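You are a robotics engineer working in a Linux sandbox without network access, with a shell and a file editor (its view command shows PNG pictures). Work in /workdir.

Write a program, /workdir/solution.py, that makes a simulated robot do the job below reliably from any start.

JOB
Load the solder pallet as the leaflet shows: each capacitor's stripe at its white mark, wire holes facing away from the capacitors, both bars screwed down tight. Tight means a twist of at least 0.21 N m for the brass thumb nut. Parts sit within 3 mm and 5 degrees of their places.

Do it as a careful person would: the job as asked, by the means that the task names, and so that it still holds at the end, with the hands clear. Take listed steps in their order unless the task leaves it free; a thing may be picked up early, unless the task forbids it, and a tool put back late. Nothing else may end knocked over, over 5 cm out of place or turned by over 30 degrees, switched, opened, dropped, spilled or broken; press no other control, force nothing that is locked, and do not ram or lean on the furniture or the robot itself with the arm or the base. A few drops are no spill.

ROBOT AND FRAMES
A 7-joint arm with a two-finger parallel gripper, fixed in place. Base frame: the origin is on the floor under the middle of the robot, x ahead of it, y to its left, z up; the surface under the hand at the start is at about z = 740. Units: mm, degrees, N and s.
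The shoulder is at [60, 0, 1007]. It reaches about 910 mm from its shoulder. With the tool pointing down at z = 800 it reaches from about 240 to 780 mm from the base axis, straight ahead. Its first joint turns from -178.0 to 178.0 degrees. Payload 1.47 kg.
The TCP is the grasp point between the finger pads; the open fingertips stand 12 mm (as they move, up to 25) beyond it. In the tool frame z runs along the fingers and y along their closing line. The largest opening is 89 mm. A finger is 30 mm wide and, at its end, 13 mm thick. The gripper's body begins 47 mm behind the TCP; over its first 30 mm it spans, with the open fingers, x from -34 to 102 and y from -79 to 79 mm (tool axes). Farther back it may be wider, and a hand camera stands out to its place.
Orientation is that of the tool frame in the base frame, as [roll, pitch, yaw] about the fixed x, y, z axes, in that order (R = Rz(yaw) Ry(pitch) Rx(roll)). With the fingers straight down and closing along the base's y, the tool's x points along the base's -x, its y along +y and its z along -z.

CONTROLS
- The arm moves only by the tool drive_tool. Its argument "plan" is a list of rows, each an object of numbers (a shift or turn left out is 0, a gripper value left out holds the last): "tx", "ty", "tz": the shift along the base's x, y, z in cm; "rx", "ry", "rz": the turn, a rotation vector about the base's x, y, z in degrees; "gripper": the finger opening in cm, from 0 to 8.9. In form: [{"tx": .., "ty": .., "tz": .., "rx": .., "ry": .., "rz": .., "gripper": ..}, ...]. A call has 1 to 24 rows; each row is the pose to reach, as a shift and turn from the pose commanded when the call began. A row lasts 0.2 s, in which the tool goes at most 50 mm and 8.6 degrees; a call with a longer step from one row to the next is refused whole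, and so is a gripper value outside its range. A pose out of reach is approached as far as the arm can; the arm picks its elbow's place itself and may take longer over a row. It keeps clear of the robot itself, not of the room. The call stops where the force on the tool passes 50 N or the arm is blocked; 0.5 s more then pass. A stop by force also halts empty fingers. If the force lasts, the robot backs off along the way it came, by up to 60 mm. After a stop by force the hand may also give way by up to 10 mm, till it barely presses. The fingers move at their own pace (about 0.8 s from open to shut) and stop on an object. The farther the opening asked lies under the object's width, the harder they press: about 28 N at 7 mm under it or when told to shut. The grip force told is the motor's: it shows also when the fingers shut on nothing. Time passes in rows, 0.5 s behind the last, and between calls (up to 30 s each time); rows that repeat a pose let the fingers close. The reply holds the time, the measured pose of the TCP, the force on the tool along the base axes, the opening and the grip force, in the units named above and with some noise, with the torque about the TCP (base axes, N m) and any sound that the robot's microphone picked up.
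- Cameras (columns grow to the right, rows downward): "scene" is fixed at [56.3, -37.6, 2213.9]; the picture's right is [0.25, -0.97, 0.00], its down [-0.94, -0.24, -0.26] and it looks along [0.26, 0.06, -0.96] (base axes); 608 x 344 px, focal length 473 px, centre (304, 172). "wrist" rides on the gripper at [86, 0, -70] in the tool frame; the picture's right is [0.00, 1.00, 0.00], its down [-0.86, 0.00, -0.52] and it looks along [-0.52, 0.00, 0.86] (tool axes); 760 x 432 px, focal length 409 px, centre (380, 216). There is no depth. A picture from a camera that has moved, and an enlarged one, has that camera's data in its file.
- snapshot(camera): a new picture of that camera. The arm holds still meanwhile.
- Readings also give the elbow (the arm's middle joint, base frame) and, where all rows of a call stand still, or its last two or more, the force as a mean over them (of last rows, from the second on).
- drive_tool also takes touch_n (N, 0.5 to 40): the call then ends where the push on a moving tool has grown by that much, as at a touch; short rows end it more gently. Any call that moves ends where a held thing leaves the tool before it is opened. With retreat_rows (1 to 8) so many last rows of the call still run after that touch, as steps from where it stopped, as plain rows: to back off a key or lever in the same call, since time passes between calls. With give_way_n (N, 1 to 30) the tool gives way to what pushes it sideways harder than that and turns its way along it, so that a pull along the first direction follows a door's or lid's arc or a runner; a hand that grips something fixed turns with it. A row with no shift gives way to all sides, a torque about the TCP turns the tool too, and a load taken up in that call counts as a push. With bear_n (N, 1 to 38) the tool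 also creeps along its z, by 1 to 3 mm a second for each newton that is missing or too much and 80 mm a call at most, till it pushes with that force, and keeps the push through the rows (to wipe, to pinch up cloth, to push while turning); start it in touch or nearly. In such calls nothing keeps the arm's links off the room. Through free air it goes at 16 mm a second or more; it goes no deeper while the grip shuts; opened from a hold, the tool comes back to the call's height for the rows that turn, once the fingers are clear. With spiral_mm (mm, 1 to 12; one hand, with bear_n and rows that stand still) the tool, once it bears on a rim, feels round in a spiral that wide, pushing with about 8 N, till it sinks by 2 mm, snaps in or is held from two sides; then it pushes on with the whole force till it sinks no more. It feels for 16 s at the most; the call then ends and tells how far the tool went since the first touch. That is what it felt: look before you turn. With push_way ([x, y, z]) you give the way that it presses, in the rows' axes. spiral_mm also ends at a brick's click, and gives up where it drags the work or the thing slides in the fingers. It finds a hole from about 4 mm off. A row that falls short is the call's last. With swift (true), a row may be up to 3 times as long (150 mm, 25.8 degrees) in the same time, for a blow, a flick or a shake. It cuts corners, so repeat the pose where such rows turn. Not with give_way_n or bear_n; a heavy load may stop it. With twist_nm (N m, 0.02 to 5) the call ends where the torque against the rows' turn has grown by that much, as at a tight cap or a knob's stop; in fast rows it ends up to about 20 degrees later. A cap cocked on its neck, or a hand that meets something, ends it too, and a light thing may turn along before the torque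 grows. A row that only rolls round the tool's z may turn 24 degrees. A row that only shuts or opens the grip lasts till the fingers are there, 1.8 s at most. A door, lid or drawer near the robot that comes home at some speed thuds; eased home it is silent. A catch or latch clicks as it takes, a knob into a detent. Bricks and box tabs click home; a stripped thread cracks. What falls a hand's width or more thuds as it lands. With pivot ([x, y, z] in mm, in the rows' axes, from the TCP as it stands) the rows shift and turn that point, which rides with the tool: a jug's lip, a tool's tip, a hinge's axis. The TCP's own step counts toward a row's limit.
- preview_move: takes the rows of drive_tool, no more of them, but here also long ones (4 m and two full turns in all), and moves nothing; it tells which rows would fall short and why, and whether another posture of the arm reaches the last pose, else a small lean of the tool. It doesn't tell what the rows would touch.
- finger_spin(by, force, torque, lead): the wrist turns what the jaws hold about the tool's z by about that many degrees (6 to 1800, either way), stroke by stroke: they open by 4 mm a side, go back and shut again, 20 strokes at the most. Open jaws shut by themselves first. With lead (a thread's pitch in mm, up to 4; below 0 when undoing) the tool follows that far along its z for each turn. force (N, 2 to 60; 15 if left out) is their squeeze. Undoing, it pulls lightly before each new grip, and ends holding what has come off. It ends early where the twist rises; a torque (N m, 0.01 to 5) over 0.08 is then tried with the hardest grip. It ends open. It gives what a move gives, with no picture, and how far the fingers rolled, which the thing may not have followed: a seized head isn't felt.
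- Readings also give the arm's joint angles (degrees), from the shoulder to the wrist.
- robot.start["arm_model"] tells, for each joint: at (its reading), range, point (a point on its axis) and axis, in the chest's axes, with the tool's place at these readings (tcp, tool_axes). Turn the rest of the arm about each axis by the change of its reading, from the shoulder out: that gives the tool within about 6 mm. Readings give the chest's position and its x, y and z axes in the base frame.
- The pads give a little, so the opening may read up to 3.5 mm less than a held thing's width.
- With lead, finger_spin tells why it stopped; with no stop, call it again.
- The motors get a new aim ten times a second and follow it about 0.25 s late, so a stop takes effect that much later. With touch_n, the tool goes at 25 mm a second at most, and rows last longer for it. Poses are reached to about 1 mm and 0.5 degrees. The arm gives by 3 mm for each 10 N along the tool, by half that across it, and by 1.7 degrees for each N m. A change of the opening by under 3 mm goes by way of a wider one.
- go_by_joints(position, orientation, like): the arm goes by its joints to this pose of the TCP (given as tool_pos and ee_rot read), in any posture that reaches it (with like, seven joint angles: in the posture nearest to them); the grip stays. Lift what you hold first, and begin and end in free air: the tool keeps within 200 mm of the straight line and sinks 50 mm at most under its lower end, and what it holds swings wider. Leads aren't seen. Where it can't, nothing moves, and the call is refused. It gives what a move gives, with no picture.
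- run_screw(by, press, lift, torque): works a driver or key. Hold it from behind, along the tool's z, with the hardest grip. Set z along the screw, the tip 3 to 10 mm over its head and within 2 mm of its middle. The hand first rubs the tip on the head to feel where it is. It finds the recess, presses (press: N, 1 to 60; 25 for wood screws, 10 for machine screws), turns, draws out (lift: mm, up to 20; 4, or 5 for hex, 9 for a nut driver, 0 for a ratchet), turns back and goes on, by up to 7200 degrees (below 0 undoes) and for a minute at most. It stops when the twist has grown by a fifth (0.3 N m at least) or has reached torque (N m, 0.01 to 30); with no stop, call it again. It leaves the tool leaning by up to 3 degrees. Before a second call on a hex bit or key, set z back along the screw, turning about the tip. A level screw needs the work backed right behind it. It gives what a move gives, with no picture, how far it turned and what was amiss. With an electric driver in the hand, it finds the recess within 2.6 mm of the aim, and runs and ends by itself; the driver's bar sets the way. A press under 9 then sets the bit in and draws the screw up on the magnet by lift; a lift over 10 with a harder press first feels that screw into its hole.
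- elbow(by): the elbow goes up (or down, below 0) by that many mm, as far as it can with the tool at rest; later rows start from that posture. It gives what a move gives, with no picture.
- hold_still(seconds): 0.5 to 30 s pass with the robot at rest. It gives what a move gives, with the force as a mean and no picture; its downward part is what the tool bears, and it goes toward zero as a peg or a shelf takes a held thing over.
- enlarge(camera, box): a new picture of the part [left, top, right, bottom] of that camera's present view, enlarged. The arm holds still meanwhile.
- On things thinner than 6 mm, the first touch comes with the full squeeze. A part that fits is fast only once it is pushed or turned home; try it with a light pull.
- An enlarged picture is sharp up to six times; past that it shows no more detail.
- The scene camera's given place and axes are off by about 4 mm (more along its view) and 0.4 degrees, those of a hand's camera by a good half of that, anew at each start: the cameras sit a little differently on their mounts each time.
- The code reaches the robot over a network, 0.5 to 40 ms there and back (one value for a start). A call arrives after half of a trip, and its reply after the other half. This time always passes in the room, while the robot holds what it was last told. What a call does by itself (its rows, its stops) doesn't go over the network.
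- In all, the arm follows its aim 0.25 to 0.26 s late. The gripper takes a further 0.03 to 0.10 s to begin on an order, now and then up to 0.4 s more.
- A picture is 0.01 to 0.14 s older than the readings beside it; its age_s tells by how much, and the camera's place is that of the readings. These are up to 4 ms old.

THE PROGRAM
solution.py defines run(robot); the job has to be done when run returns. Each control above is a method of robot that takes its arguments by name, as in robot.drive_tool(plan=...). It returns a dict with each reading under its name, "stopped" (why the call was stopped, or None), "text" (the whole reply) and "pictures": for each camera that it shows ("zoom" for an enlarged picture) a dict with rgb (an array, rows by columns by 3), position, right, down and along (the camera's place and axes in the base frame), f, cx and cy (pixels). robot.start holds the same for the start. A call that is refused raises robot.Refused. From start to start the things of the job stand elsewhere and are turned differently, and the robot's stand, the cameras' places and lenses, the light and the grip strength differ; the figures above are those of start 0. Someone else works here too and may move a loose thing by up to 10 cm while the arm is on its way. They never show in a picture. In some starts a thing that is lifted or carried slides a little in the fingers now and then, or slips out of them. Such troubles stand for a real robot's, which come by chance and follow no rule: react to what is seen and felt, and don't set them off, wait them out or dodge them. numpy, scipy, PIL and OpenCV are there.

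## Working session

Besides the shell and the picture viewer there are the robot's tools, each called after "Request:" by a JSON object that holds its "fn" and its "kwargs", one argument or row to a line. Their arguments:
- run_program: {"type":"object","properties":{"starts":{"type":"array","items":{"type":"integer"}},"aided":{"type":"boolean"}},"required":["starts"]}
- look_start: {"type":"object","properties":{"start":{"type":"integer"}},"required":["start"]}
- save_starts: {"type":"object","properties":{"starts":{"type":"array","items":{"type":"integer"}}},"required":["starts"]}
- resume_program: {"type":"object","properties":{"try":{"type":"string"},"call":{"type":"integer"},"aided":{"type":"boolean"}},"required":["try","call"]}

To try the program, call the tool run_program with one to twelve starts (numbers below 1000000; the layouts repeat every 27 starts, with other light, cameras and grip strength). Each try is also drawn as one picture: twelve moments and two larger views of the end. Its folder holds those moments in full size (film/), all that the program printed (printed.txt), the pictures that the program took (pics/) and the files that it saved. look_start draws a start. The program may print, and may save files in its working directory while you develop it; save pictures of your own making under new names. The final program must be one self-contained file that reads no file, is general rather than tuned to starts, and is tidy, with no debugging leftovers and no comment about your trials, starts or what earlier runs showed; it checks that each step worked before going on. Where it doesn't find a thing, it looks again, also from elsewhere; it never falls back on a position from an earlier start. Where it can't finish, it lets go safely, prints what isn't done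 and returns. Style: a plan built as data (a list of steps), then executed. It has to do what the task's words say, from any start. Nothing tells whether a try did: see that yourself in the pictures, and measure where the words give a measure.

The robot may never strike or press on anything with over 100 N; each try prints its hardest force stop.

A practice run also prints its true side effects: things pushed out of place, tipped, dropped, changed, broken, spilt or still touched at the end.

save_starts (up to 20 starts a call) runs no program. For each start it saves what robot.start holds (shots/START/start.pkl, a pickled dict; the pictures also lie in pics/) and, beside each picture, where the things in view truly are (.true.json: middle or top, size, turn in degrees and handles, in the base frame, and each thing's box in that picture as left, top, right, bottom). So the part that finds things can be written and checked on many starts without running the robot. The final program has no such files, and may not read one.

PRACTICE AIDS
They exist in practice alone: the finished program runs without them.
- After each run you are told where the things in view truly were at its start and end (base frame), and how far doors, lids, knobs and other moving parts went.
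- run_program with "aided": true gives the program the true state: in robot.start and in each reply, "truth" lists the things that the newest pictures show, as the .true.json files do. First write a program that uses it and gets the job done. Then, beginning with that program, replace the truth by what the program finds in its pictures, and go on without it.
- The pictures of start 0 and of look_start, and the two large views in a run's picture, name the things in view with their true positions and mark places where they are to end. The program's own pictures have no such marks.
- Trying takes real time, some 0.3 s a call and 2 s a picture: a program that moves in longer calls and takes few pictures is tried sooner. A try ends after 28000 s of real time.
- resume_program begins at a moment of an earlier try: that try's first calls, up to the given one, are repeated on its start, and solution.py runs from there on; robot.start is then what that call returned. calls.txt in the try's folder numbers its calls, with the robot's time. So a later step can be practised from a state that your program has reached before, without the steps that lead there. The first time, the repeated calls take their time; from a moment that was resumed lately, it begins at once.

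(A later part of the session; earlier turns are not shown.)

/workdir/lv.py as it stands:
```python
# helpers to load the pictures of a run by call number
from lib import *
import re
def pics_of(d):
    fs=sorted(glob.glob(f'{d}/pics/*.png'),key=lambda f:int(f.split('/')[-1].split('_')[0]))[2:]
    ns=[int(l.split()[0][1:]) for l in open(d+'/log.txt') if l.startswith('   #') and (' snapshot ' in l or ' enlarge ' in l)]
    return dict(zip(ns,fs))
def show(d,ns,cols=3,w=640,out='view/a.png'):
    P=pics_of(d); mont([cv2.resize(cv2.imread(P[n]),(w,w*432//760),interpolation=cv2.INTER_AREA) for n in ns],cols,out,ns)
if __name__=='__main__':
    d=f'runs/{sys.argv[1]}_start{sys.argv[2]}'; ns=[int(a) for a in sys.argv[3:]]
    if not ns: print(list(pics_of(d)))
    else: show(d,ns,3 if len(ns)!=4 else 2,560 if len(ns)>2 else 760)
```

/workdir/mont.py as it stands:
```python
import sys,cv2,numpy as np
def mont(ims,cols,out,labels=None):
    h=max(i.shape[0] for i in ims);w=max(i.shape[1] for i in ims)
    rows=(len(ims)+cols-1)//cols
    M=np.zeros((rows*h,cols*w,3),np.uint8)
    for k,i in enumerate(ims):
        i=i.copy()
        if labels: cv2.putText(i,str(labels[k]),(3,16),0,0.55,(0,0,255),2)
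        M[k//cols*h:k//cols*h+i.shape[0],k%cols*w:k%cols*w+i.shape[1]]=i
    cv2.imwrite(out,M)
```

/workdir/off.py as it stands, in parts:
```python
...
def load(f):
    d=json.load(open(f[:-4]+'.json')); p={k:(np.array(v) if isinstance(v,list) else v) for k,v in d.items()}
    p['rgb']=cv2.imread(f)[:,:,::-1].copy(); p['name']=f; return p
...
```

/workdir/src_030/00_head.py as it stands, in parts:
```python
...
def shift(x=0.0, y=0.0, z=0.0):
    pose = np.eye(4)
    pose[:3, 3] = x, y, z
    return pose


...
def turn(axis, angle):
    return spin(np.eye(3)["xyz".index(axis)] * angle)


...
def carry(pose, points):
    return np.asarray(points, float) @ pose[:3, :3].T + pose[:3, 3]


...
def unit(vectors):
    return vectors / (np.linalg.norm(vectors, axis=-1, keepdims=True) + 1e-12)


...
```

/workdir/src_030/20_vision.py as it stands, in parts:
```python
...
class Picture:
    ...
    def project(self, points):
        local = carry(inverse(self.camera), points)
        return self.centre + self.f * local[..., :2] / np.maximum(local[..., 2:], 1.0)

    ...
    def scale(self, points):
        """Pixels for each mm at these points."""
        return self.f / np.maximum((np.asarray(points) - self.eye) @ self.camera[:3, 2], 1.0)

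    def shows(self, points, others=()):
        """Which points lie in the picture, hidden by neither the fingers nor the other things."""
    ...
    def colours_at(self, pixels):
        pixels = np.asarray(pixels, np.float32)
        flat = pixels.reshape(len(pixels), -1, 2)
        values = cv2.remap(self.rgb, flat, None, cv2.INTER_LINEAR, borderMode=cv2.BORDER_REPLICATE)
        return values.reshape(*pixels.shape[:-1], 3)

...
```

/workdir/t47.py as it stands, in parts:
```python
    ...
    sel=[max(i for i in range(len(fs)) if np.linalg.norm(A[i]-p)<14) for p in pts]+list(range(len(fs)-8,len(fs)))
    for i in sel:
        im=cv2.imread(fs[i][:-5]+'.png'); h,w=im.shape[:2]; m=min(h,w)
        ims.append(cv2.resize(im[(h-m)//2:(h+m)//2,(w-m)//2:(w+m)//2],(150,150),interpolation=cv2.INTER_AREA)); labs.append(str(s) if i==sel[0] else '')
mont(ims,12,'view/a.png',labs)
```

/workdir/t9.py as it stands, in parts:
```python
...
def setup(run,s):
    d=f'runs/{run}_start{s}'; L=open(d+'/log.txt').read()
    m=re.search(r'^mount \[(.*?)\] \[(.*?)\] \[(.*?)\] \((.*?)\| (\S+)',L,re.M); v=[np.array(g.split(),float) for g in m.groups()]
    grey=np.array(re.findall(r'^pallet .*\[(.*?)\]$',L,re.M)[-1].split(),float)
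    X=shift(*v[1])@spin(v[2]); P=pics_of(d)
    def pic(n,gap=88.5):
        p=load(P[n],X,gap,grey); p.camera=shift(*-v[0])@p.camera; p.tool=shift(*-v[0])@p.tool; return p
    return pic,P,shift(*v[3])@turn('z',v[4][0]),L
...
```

View /workdir/view/a.png

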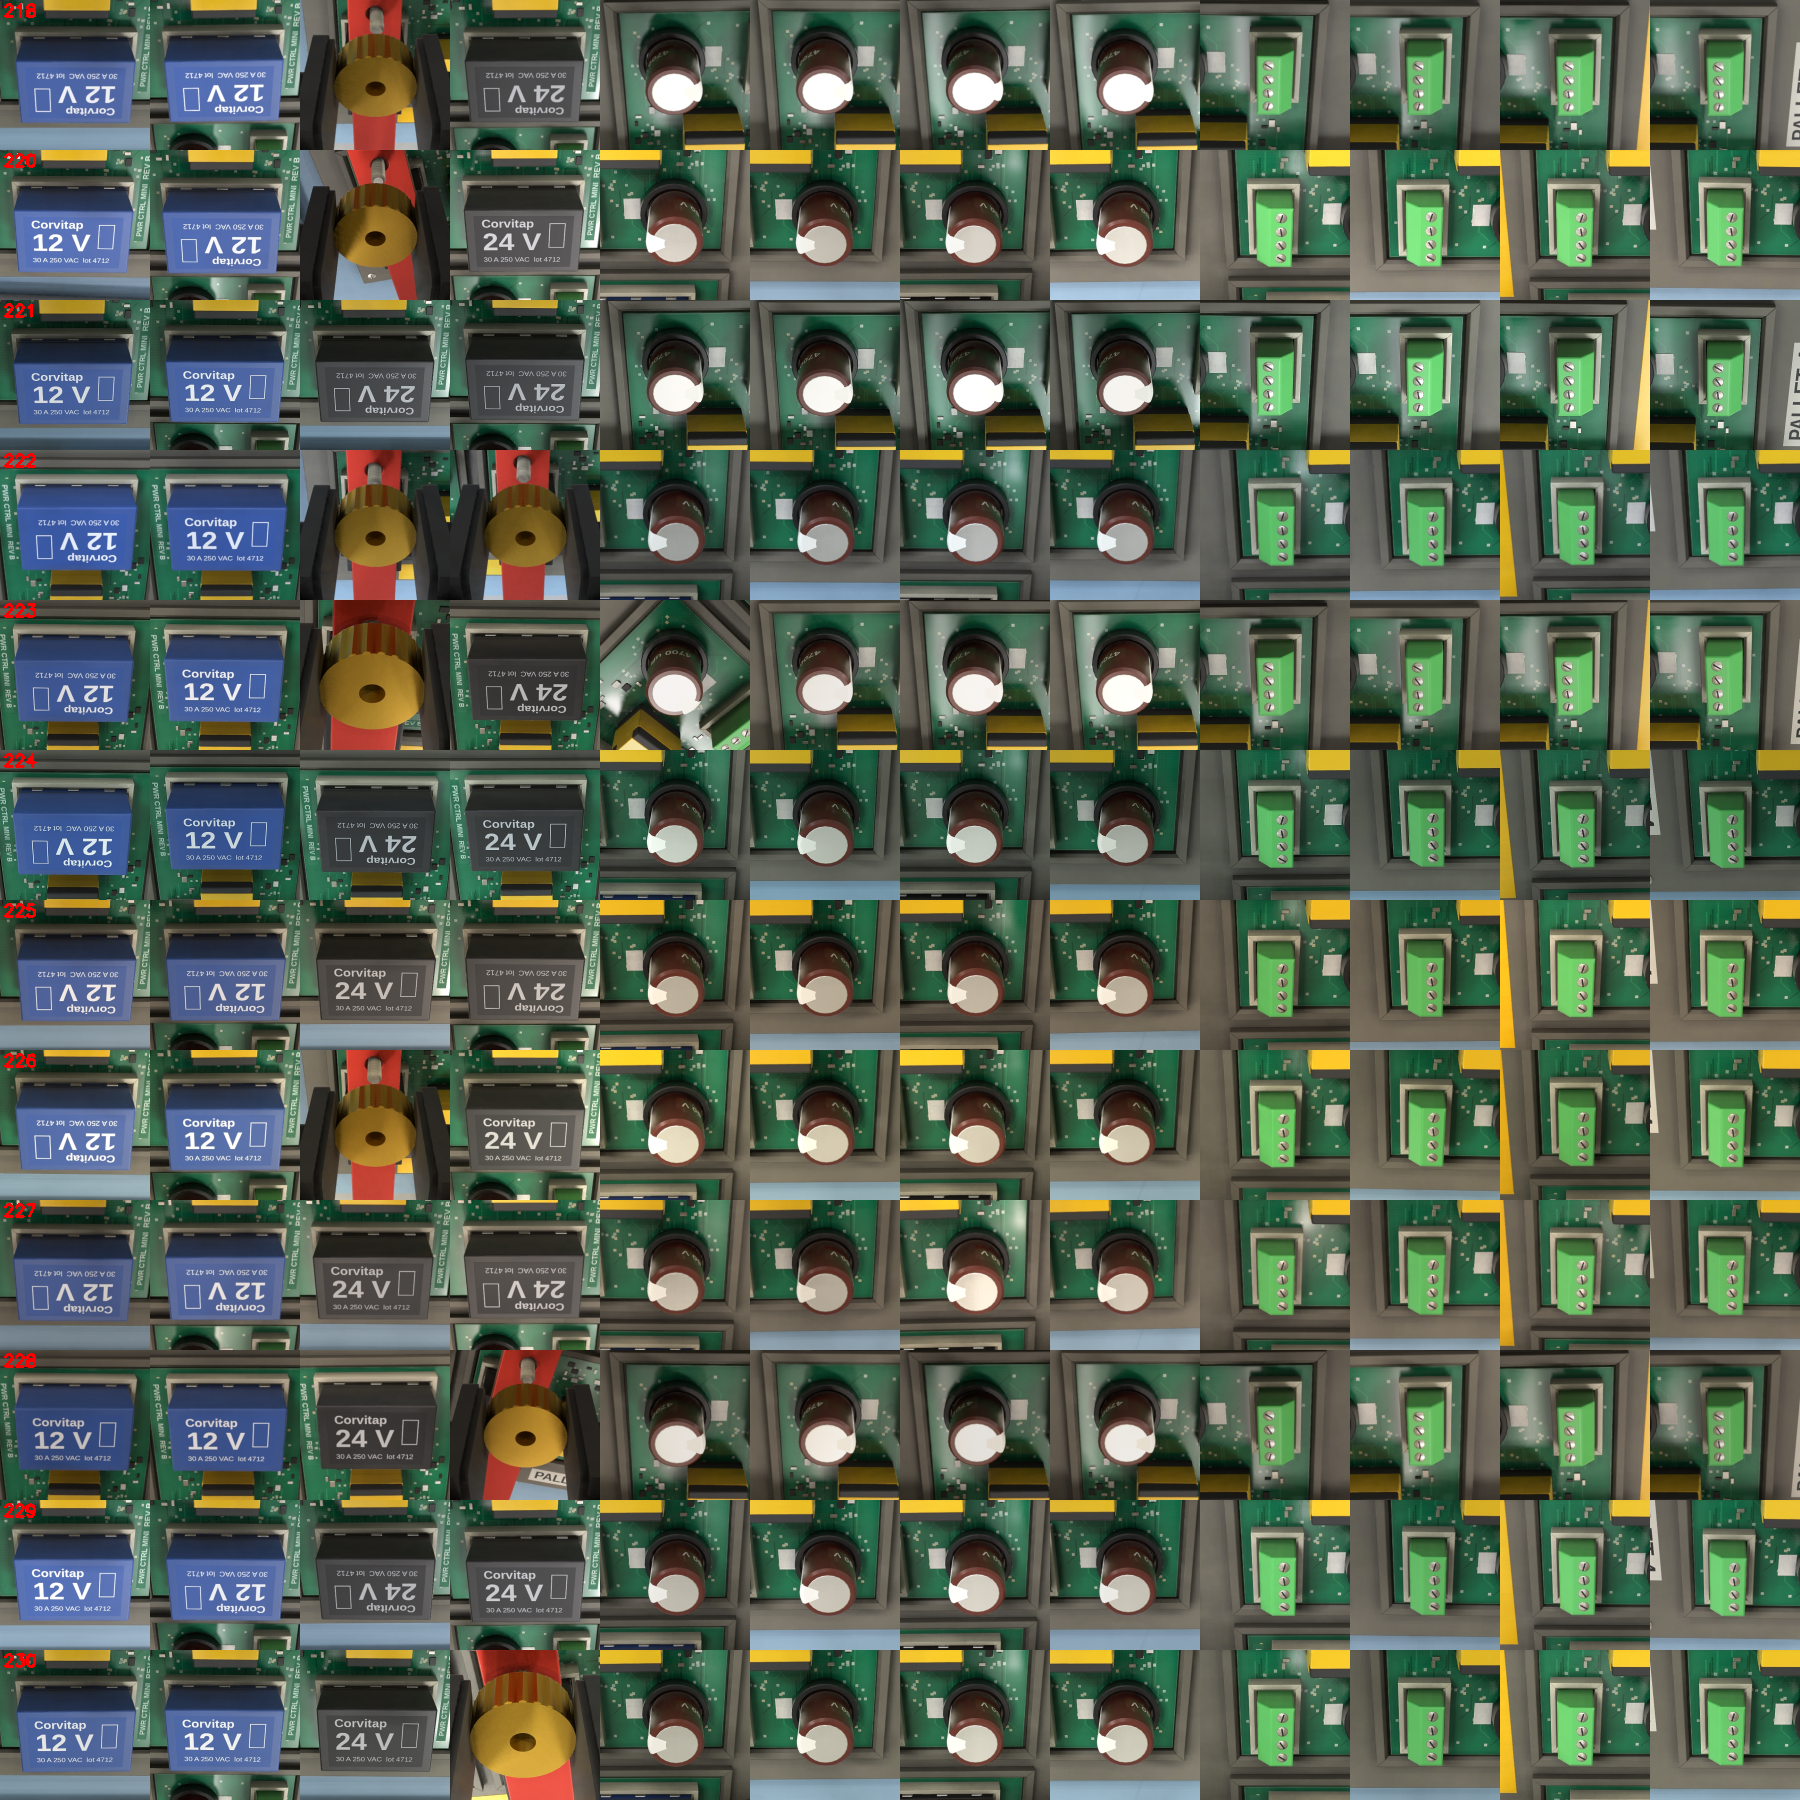

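```bash
cd /workdir && export OMP_NUM_THREADS=1 OPENBLAS_NUM_THREADS=1 && sed -i 's/    for i in sel:/    sel=[sel[1]+1,sel[1]+2]\n    for i in sel:/; s/mont(ims,12,/mont(ims,8,/' t47.py && python t47.py 031 && cp view/a.png view/b.png && cat > t48.py <<'E'
from t9 import *
ims=[]
for run,s in (('029',192),('026',138)):
    pic,P,pal,L=setup(run,s)
    m=re.findall(r'fixture False \S+ \((.*?)\| (\S+)',L)[-1]; T=shift(*map(float,m[0].split()))@turn('z',float(m[1]))@turn('x',60)
    u,v=np.meshgrid(np.arange(-215,215,.45),np.arange(300,-5,-.45)); pts=carry(T,np.stack([u,v,0*u],-1))
    best=np.zeros(u.shape+(3,),np.float32); q=np.zeros(u.shape)
    for n in P:
        if 'wrist' not in P[n]: continue
        p=pic(n); c=pts[::40,::40].reshape(-1,3)
        if ((c-p.eye)@p.camera[:3,2]<30).any() or not p.shows(c).any(): continue
        ok=p.shows(pts.reshape(-1,3)).reshape(u.shape); sc=p.scale(pts)*abs(unit(pts-p.eye)@T[:3,2])*ok
        w=sc>q; best[w]=p.colours_at(p.project(pts))[w]; q[w]=sc[w]
    ims.append(best[:,:,::-1].astype(np.uint8))
cv2.imwrite('view/a.png',np.hstack(ims))
E
python t48.py
```

```text
(no output)
```

View /workdir/view/b.png

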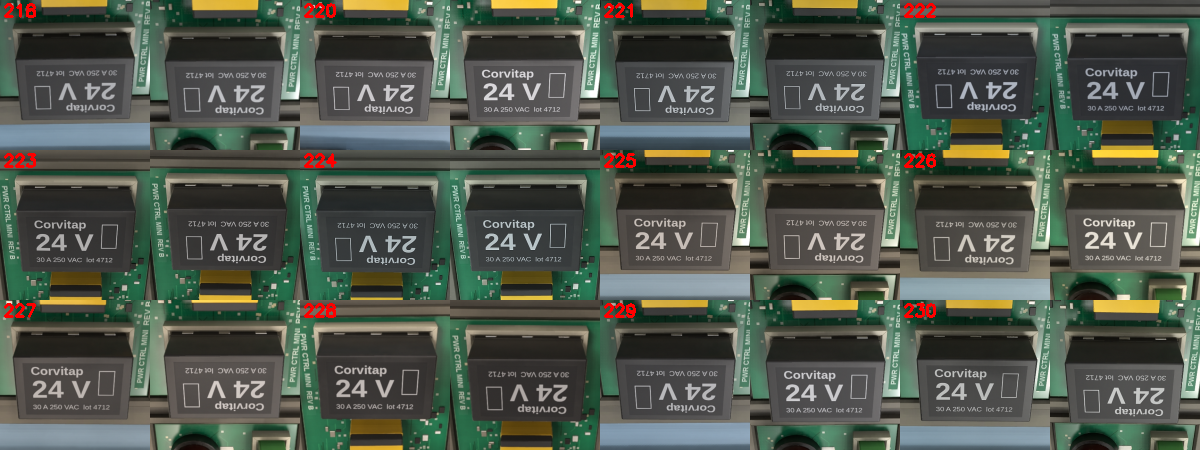

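View /workdir/view/a.png

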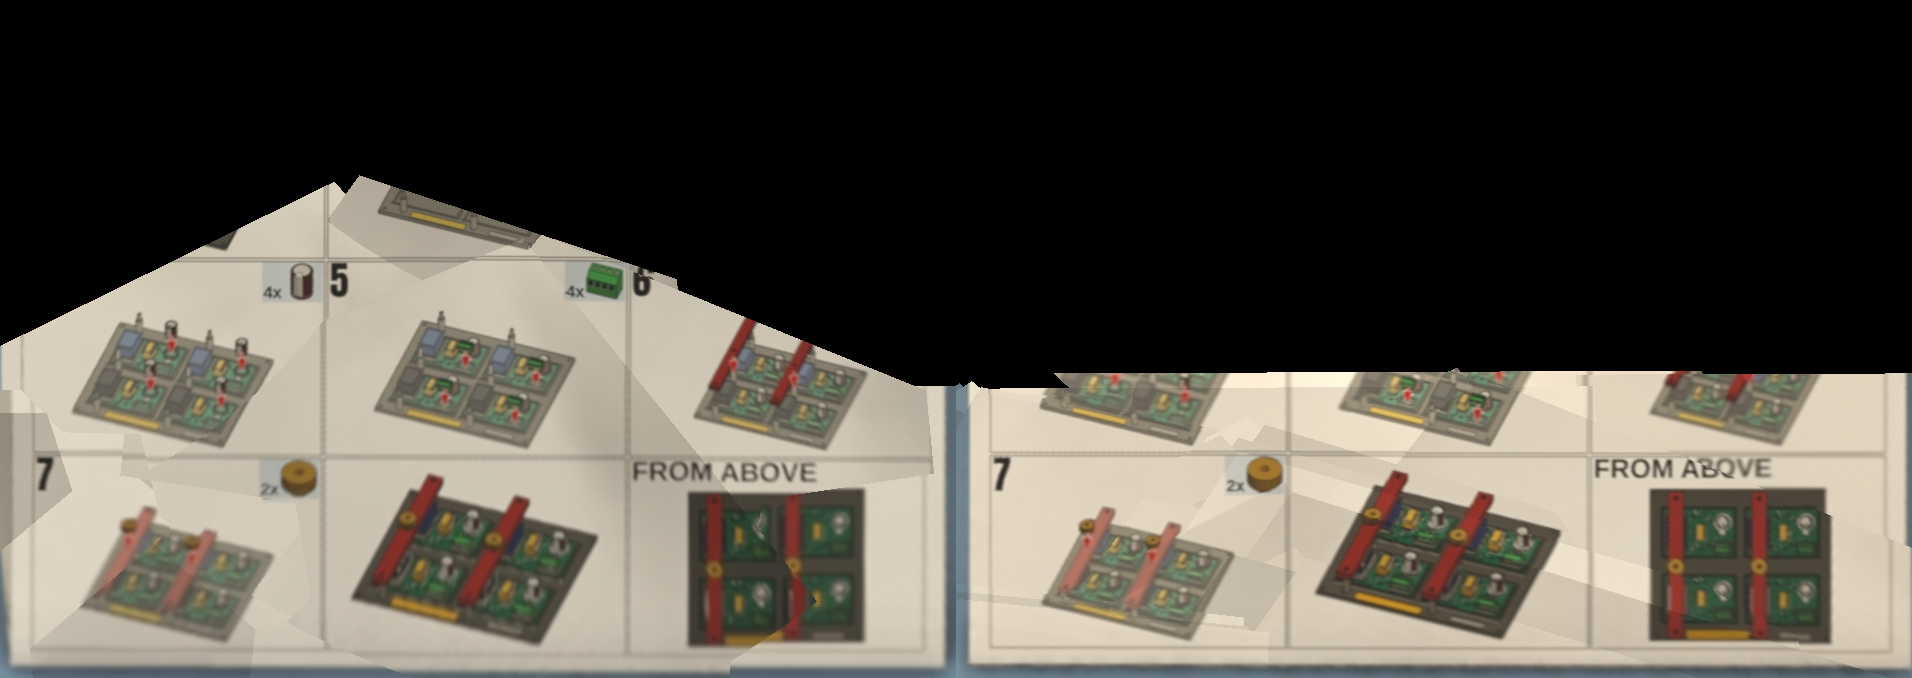

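```bash
cd /workdir && grep -n "def recover" -A22 src/44_hand.py | grep -v debug; cat > t49.py <<'E'
# recoveries of a run without a log: the last picture before each look round
import sys,glob,json,cv2,numpy as np
from mont import mont
run=sys.argv[1]; ims=[]; labs=[]
for d in sorted(glob.glob(f'runs/{run}_start*')):
    s=int(d.split('start')[1]); fs=sorted(glob.glob(d+'/pics/*.json'),key=lambda f:int(f.split('/')[-1].split('_')[0]))[2:]
    J=[json.load(open(f)) for f in fs]
    wide=['wrist' in f and j['along'][2]<-0.995 and abs(j['position'][2]-1070)<8 for f,j in zip(fs,J)]
    ev=[i for i in range(12,len(fs)) if wide[i] and not wide[i-1]]
    print(s,len(ev),ev)
    for i in ev:
        ims.append(cv2.resize(cv2.imread(fs[i-1][:-5]+'.png'),(300,170),interpolation=cv2.INTER_AREA)); labs.append(f'{s}:{i}')
mont(ims,6,'view/a.png',labs)
E
python t49.py 030 >/tmp/o; cat /tmp/o | cut -d' ' -f1,2 | tr '\n' ';'; echo; python t49.py 031
```

```text
161:    def recover(self, point):
162-        """After a mishap near a point: frees the hand, finds what it has lost and looks at how things stand."""
163-        self.put_aside()
164-        if self.hold:
165-            thing, self.hold, here = self.hold.thing, None, self.arm.tool[:3, 3]
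166-            self.scene.things.remove(thing)
167-            back = (thing.middle - here) * [1, 1, 0]
168-            self.seek(thing.kind, self.scene.known(thing.kind) + 1, here + min(norm(back), 90) * unit(back))
169-        else:
170-            self.look_around(point)
171-
172-    def withdraw(self):
173-        self.put_aside()
174-        self.hold = None
175-        self.travel(tool_pose((600, 0, TABLE_Z + 300), 0), 89)
207 0;208 0;209 3;210 0;211 3;212 2;213 1;214 1;215 4;216 1;217 0;219 1;
218 1 [142]
220 1 [17]
221 0 []
222 6 [23, 96, 132, 148, 155, 164]
223 3 [13, 27, 54]
224 4 [12, 16, 30, 51]
225 2 [13, 60]
226 6 [14, 33, 43, 78, 149, 174]
227 4 [24, 43, 96, 123]
228 0 []
229 1 [19]
230 0 []
```

View /workdir/view/a.png

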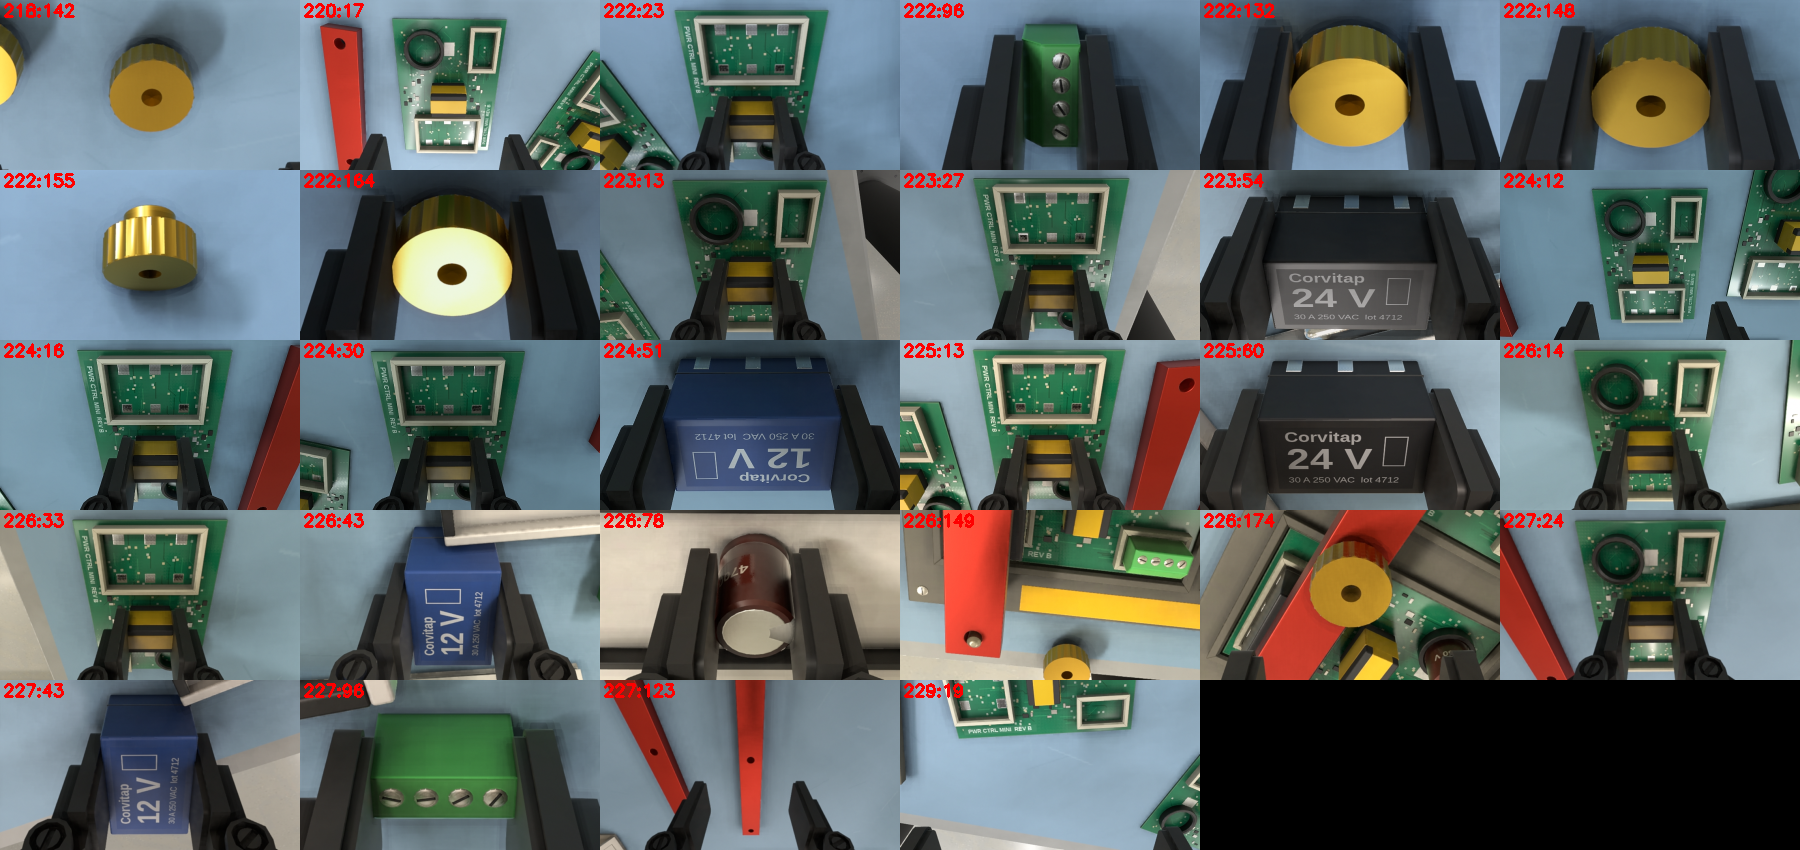

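```bash
cd /workdir && grep -h "# debug" src/*.py | grep -v "^ *log(" ; cat src/05_debug.py | head -50; cat > t50.py <<'E'
import sys,glob,json,cv2,numpy as np
from mont import mont
ims=[];labs=[]
for a in sys.argv[2:]:
    s,i=map(int,a.split(':')); d=f'runs/{sys.argv[1]}_start{s}'
    fs=sorted(glob.glob(d+'/pics/*.png'),key=lambda f:int(f.split('/')[-1].split('_')[0]))[2:]
    for k in (i,i+1,i+2): ims.append(cv2.resize(cv2.imread(fs[k]),(320,182),interpolation=cv2.INTER_AREA)); labs.append(f'{s}:{k}')
mont(ims,6,'view/a.png',labs)
E
python t50.py 031 222:23 223:13 223:27 224:16 224:30 225:13 226:14 226:33 227:24 226:149 226:174 222:155; python t34.py 2>/dev/null | head -1; for r in 025 026 027 028 029 030; do echo $r $(python rl.py $r | grep "left the tool" | awk '{print $3}' | sort | uniq -c | tr '\n' ' '); done
```

```text
import time as _time, pickle as _pickle  # debug
_log = open("log.txt", "w") if __name__ != "__offline__" else None  # debug
def log(*words):  # debug
    text = " ".join(np.array2string(np.round(w, 2), suppress_small=True, max_line_width=200) if isinstance(w, np.ndarray) else f"{w:.2f}" if isinstance(w, float) else str(w) for w in words)  # debug
    print(text, file=_log, flush=True)  # debug
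def brief(pose):  # debug
    return "(%.1f %.1f %.1f | %.1f lean %.1f)" % (*pose[:3, 3], bearing(pose[:3, 0]), min(lean_of(pose), 180 - lean_of(pose)) if abs(lean_of(pose) - 90) > 25 and pose[2, 2] < 0 else lean_of(pose))  # debug
_calls = [0]  # debug
def debug_call(arm, control, arguments, reply):  # debug
    _calls[0] += 1  # debug
    extra = {k: v for k, v in arguments.items() if k not in ("plan", "box", "camera")}  # debug
    text = reply.get("text", "")  # debug
    sound = [line for line in text.splitlines() if "sound" in line or "hear" in line]  # debug
        debug_call(self, control, arguments, reply)  # debug
        if least: log("  UNREACHED", least, brief(arm.tool), brief(goal))  # debug
        import traceback; log("FAILED", traceback.format_exc())  # debug


import time as _time, pickle as _pickle  # debug
_log = open("log.txt", "w") if __name__ != "__offline__" else None  # debug
def log(*words):  # debug
    text = " ".join(np.array2string(np.round(w, 2), suppress_small=True, max_line_width=200) if isinstance(w, np.ndarray) else f"{w:.2f}" if isinstance(w, float) else str(w) for w in words)  # debug
    print(text, file=_log, flush=True)  # debug
def brief(pose):  # debug
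    return "(%.1f %.1f %.1f | %.1f lean %.1f)" % (*pose[:3, 3], bearing(pose[:3, 0]), min(lean_of(pose), 180 - lean_of(pose)) if abs(lean_of(pose) - 90) > 25 and pose[2, 2] < 0 else lean_of(pose))  # debug
_calls = [0]  # debug
def debug_call(arm, control, arguments, reply):  # debug
    _calls[0] += 1  # debug
    extra = {k: v for k, v in arguments.items() if k not in ("plan", "box", "camera")}  # debug
    text = reply.get("text", "")  # debug
    sound = [line for line in text.splitlines() if "sound" in line or "hear" in line]  # debug
    log("   #%d" % _calls[0], reply.get("clock"), control, len(arguments.get("plan", [])), extra or "", brief(arm.tool), "gap", arm.gap, "F", reply.get("force"), "q", np.round(reply.get("joint angles", [0])).astype(int), reply.get("stopped") or "", sound or "", text.replace("\n", "; ") if control in ("finger_spin", "go_by_joints", "preview_move") or "spiral_mm" in arguments else "")  # debug
025 1 bar 5 black 4 blue 5 board 2 capacitor 4 terminal 1 thumb
026 3 bar 1 black 3 blue 5 board 1 capacitor 2 terminal 1 thumb
027 2 bar 3 blue 6 board 2 capacitor 5 terminal 1 thumb
028 3 black 3 blue 2 board 2 capacitor 3 terminal 2 thumb
029 2 bar 2 black 2 blue 1 board 1 terminal
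030 2 bar 2 black 1 board 1 capacitor 4 terminal
```

View /workdir/view/a.png

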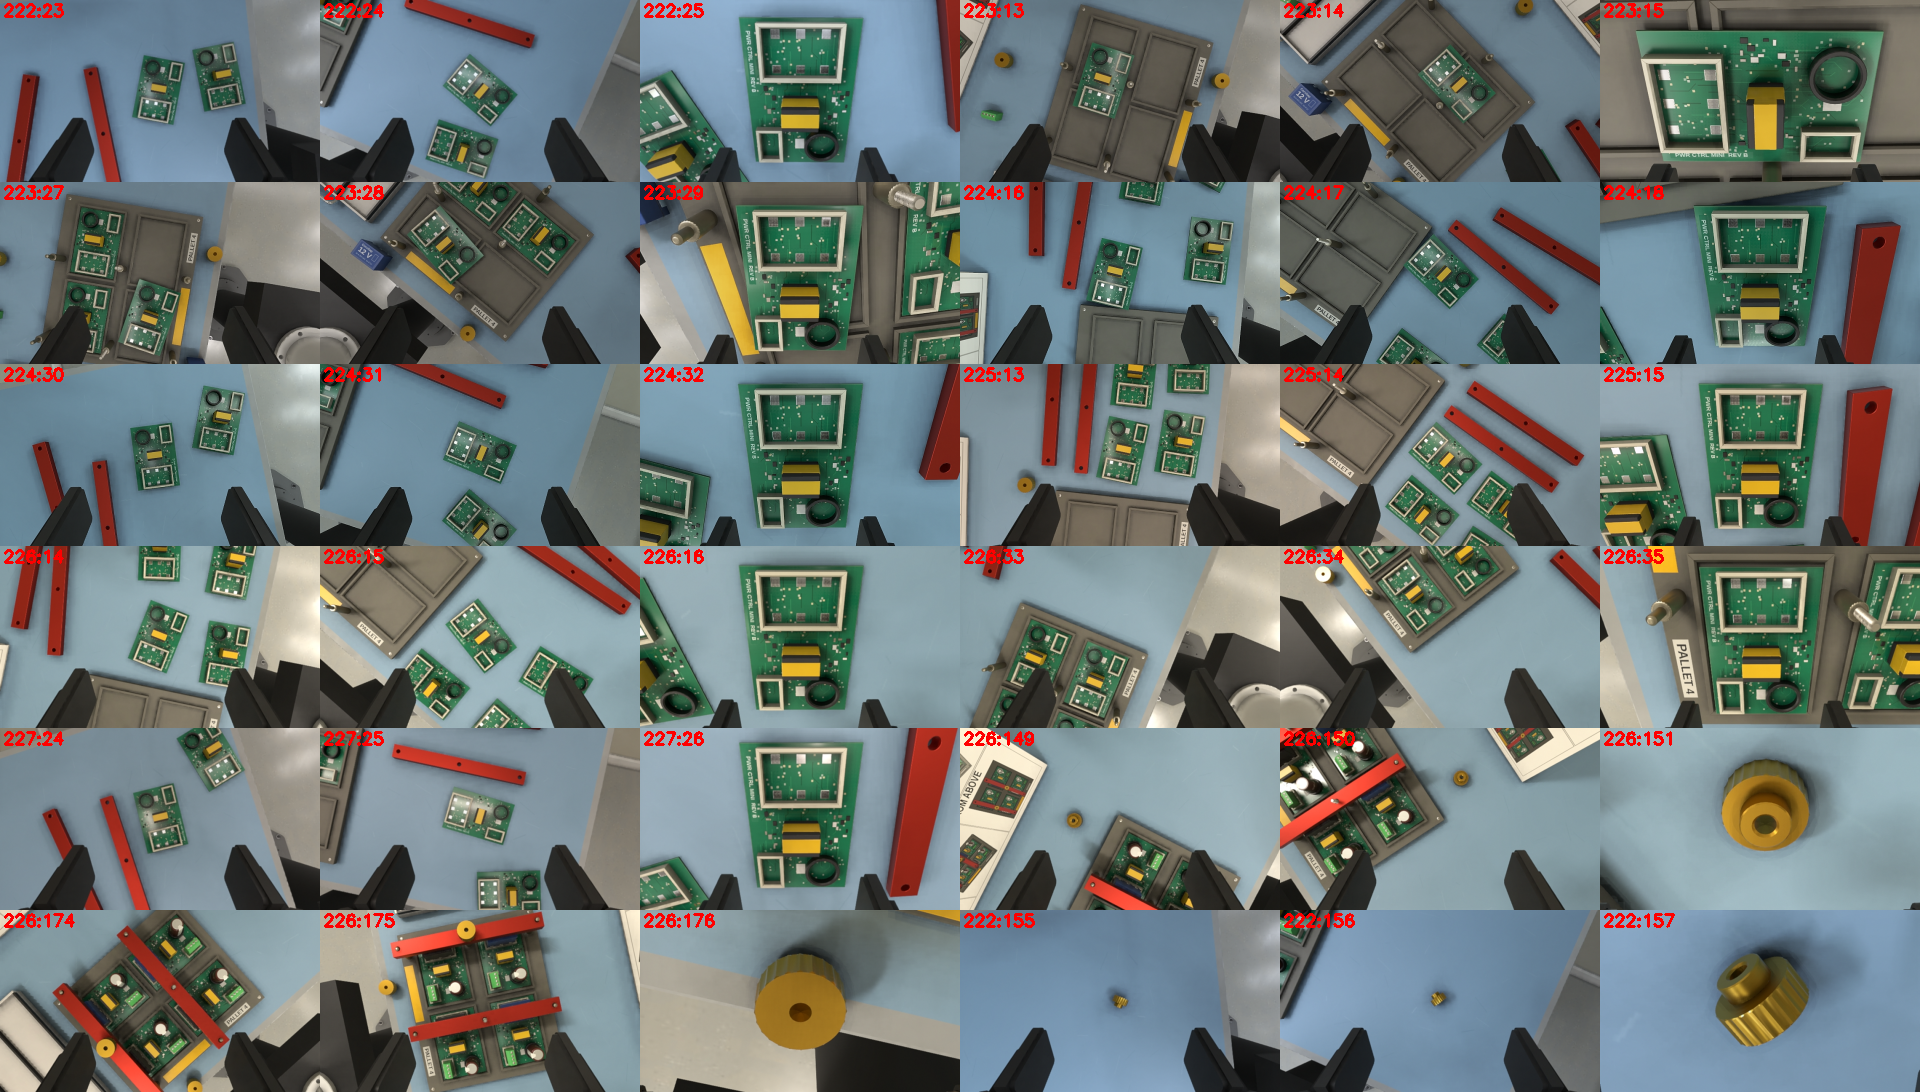

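```bash
cd /workdir && cat > t51.py <<'E'
import sys,glob,json,cv2,numpy as np
from mont import mont
d=f'runs/{sys.argv[1]}_start{sys.argv[2]}'
fs=sorted(glob.glob(d+'/pics/*.png'),key=lambda f:int(f.split('/')[-1].split('_')[0]))[2:]
ks=range(int(sys.argv[3]),int(sys.argv[4]))
mont([cv2.resize(cv2.imread(fs[k]),(270,153),interpolation=cv2.INTER_AREA) for k in ks],7,'view/a.png',list(ks))
E
python t51.py 031 226 144 186
```

```text
(no output)
```

View /workdir/view/a.png

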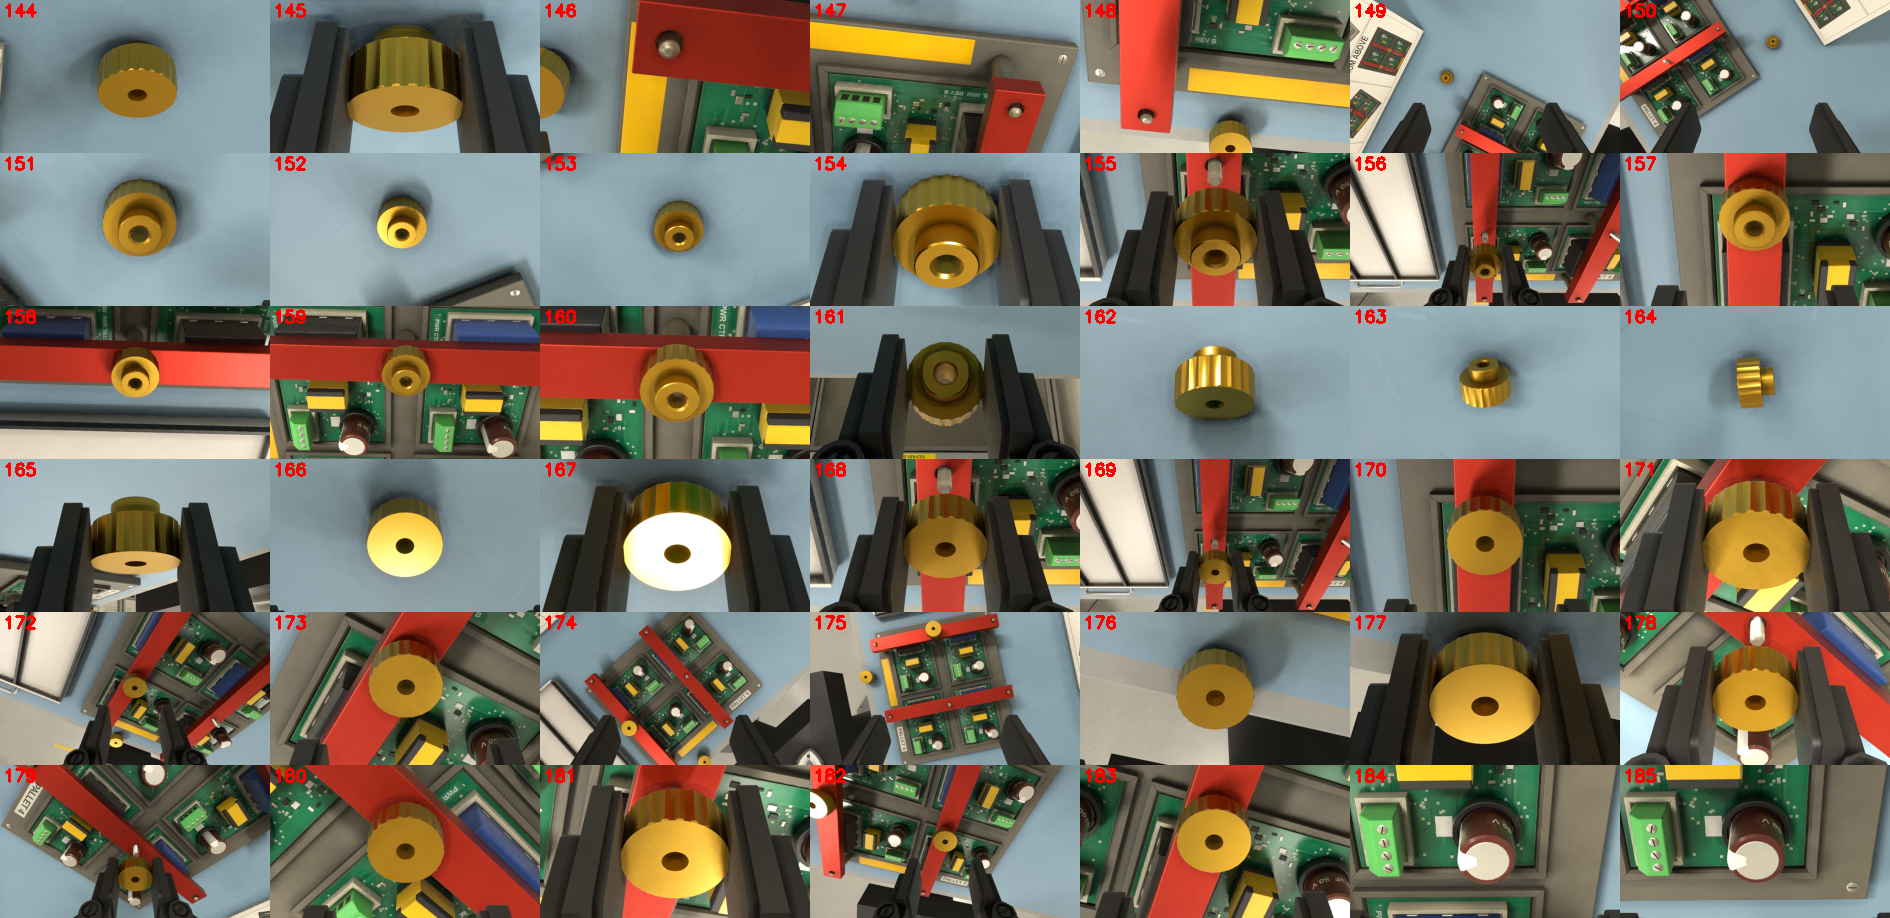

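```bash
cd /workdir && export OMP_NUM_THREADS=1 OPENBLAS_NUM_THREADS=1; grep -n "def nut_shape" -A22 src/15_models.py; cat src/10_shapes.py; grep -n "def calibrate" -A30 src/20_vision.py
```

```text
141:def nut_shape():
142-    shape = Shape(1.5)
143-    shape.tube(0, 0, 13.7, 6.5, 18.3)
144-    shape.tube(0, 0, 7.7, 0, 6.5)
145-    for radius, z in ((13.7, 18.3), (3.3, 18.3), (13.7, 6.5), (7.7, 0), (3.3, 0)):
146-        shape.ring(0, 0, radius, z)
147-    shape.paint("yellow", np.vstack([circle(0, 0, 10.5, 18.3, 8), circle(0, 0, 6.5, 18.3, 6),
148-                                    circle(0, 0, 13.8, 12.5, 8), circle(0, 0, 11, 6.5, 8)]))
149-    return shape
150-
151-
152-PALLET, TRAY, LEAFLET = pallet_shape(), tray_shape(), leaflet_shape()
153-
154-# count: how many there are. colour, blob: the patch (and its radius) that gives one away from afar.
155-# period: the turn after which it looks the same, 0 if round. rests: how it can lie, upright first.
156-# grips: (the closing line's bearing in its own frame, or None for its z; the width there); middle: of the grip.
157-# likes: the turns after which it looks nearly the same.
158-Kind = namedtuple("Kind", "name shape count colour blob period rests grips middle likes", defaults=[()])
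159-UPRIGHT, OVERTURNED = np.eye(4), turn("x", 180)
160-
161-
162-def relay_kind(colour, count):
163-    return Kind(f"{colour} relay", relay_shape(colour), count, colour, 16, 180,

# ---------------------------------------------------------------- models of the things

def corners(x, y, length, width, z):
    return np.array([[x + i * length / 2, y + j * width / 2, z]
                     for i, j in ((-1, -1), (1, -1), (1, 1), (-1, 1))])


def circle(x, y, radius, z, count):
    angles = np.arange(count) * 2 * np.pi / count
    return np.stack([x + radius * np.cos(angles), y + radius * np.sin(angles), np.full(count, z)], 1)


def patch(x, y, length, width, z, columns, rows):
    u, v = np.meshgrid(np.linspace(-0.5, 0.5, columns) * length, np.linspace(-0.5, 0.5, rows) * width)
    return np.stack([x + u.ravel(), y + v.ravel(), np.full(u.size, z)], 1)


class Shape:
    """A thing's edges, coloured spots and convex solids, in its own frame (origin under its middle).

    Edge points lie step apart. Up to the height of its deck it is a floor that other things may lie on.
    """

    def __init__(self, step, deck=0.0):
        self.step, self.deck = step, deck
        self.points, self.tangents = np.zeros((0, 3)), np.zeros((0, 3))
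        self.spots, self.colours = np.zeros((0, 3)), np.zeros(0, str)
        self.markings, self.tubes, self.solids, self.vertices = [], [], [], np.zeros((0, 3))
        self.planes = np.zeros((0, 14, 4))

    @property
    def middle(self):
        return (self.points.min(0) + self.points.max(0)) / 2

    def line(self, a, b):
        a, b = np.asarray(a, float), np.asarray(b, float)
        count = int(norm(b - a) / self.step + 0.37) + 1
        self.points = np.vstack([self.points, a + np.outer((np.arange(count) + 0.5) / count, b - a)])
        self.tangents = np.vstack([self.tangents, np.tile(unit(b - a), (count, 1))])

    def outline(self, points):
        for a, b in zip(points, np.roll(points, -1, 0)):
            self.line(a, b)

    def markings_on(self, facing, outlines):
        """Outlines on a face; they count only while that face is seen fairly from the front."""
        start = len(self.points)
        for points in outlines:
            self.outline(points)
        self.markings.append((slice(start, len(self.points)), facing))

    def ring(self, x, y, radius, z):
        points = circle(x, y, radius, z, max(10, int(2 * np.pi * radius / self.step)))
        self.points = np.vstack([self.points, points])
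        self.tangents = np.vstack([self.tangents, unit(np.cross(UP, points - [x, y, z]))])

    def paint(self, colour, points):
        self.spots = np.vstack([self.spots, points])
        self.colours = np.concatenate([self.colours, [colour] * len(points)])

    def solid(self, near, far):
        """A prism between two like outlines: it hides what is behind it and is in the hand's way."""
        vertices = np.vstack([near, far])
        planes = np.unique(ConvexHull(vertices).equations.round(4), axis=0)
        self.planes = np.vstack([self.planes, [np.resize(planes, (14, 4))]])
        self.vertices = np.vstack([self.vertices, vertices])
        self.solids.append(vertices)

    def prism(self, near, far):
        self.solid(near, far)
        self.outline(near)
        self.outline(far)
        for a, b in zip(near, far):
            self.line(a, b)

    def box(self, x, y, length, width, low, high, edges=True):
        (self.prism if edges else self.solid)(corners(x, y, length, width, low), corners(x, y, length, width, high))

    def tube(self, x, y, radius, low, high):
        self.tubes.append((x, y, radius, low, high))
        self.solid(circle(x, y, radius, low, 12), circle(x, y, radius, high, 12))

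    def fence(self, x, y, length, width, wall, low, high, bevel):
        """A low wall round a rectangular seat of the given inner size."""
        self.outline(corners(x, y, length + 2 * wall, width + 2 * wall, high))
        self.outline(corners(x, y, length + 2 * wall, width + 2 * wall, low))
        self.outline(corners(x, y, length, width, high - bevel))
        self.outline(corners(x, y, length, width, low))
        for side in (-1, 1):
            self.box(x + side * (length + wall) / 2, y, wall, width + 2 * wall, low, high - bevel, False)
            self.box(x, y + side * (width + wall) / 2, length + 2 * wall, wall, low, high - bevel, False)

    def edges_from(self, eye):
        """Edge points and their tangents, with the contours of round bodies as the eye sees them."""
        counted = np.ones(len(self.points), bool)
        for part, facing in self.markings:
            counted[part] = unit(eye - self.points[part.start]) @ facing > 0.25
        points, tangents = [self.points[counted]], [self.tangents[counted]]
        for x, y, radius, low, high in self.tubes:
            towards = eye[:2] - [x, y]
            if norm(towards) > 1.5 * radius:
                count = int((high - low) / self.step + 0.37) + 1
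                heights = low + (high - low) * (np.arange(count) + 0.5) / count
                for side in (-1, 1):
                    angle = np.radians(bearing(towards)) + side * np.arccos(radius / norm(towards))
                    points.append([x + radius * np.cos(angle), y + radius * np.sin(angle), 0] + np.outer(heights, UP))
                    tangents.append(np.tile(UP, (count, 1)))
        return np.vstack(points), np.vstack(tangents)

    def contains(self, points):
        return (np.einsum("spj,nj->nsp", self.planes[..., :3], points) + self.planes[..., 3] < 0).all(2).any(1)

    def hides(self, points, eye, margin=-0.3):
        """Which lines of sight, from points to the eye (own frame), pass through a solid."""
        normals = self.planes[..., :3].reshape(-1, 3).T
        offsets = self.planes[..., 3].ravel() - margin
        start = (points @ normals + offsets).reshape(len(points), len(self.planes), 14)
        rise = (eye @ normals + offsets).reshape(-1, 14) - start
        crossing = -start / np.where(abs(rise) < 1e-9, 1e-9, rise)
        entry = np.where(rise < 0, crossing, 0).max(2).clip(0)
        leaving = np.where(rise >= 0, crossing, 1).min(2).clip(None, 1)
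        return (entry < leaving).any(1)

233:def calibrate(shape, pose, pictures):
234-    """How the camera really sits on its mount, the pose of a thing that all pictures show, and each one's miss."""
235-    def poses(values):
236-        return shift(*values[:3]) @ spin(values[3:6]), shift(*values[6:8]) @ pose @ turn("z", values[8])
237-
238-    def misses(values):
239-        mount, thing = poses(values)
240-        for picture, camera in zip(pictures, cameras):
241-            picture.camera = camera @ mount
242-        return [((picture.project(carry(thing, points)) - pixels) / scale).ravel() / np.sqrt(len(points))
243-                for picture, (points, pixels, scale) in zip(pictures, seen)]
244-
245-    def residuals(values):
246-        weighted = [miss / doubt for miss, doubt in zip(misses(values), doubts)]
247-        return np.concatenate([values[:6] / [3, 3, 3, 0.25, 0.25, 0.25], *weighted])
248-
249-    values, cameras = np.zeros(9), [picture.camera for picture in pictures]
250-    for radius in (14, 0):
251-        seen, doubts = [], np.ones(len(pictures))
252-        for picture in pictures:
253-            fitted = poses(values)[1]
254-            if radius:
255-                fitted = search(shape, [shift(z=z) @ fitted for z in (-3, 0, 3)], picture, radius, 1.2)[0][1]
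256-            for reach in (2.5, 1.5):
257-                fitted = refine(shape, fitted, [picture], (3, 3, 3, 0.5, 0.5, 0.7), reach=reach)
258-            points = picture.edges_of(shape, fitted)[0][::5]
259-            seen.append((carry(inverse(fitted), points), picture.project(points), picture.scale(points)[:, None]))
260-        for _ in range(4):
261-            values = least_squares(residuals, values).x
262-            doubts = np.hypot(0.2, 0.6 * np.array([norm(miss) for miss in misses(values)]))
263-    return *poses(values), [norm(miss) for miss in misses(values)]
```

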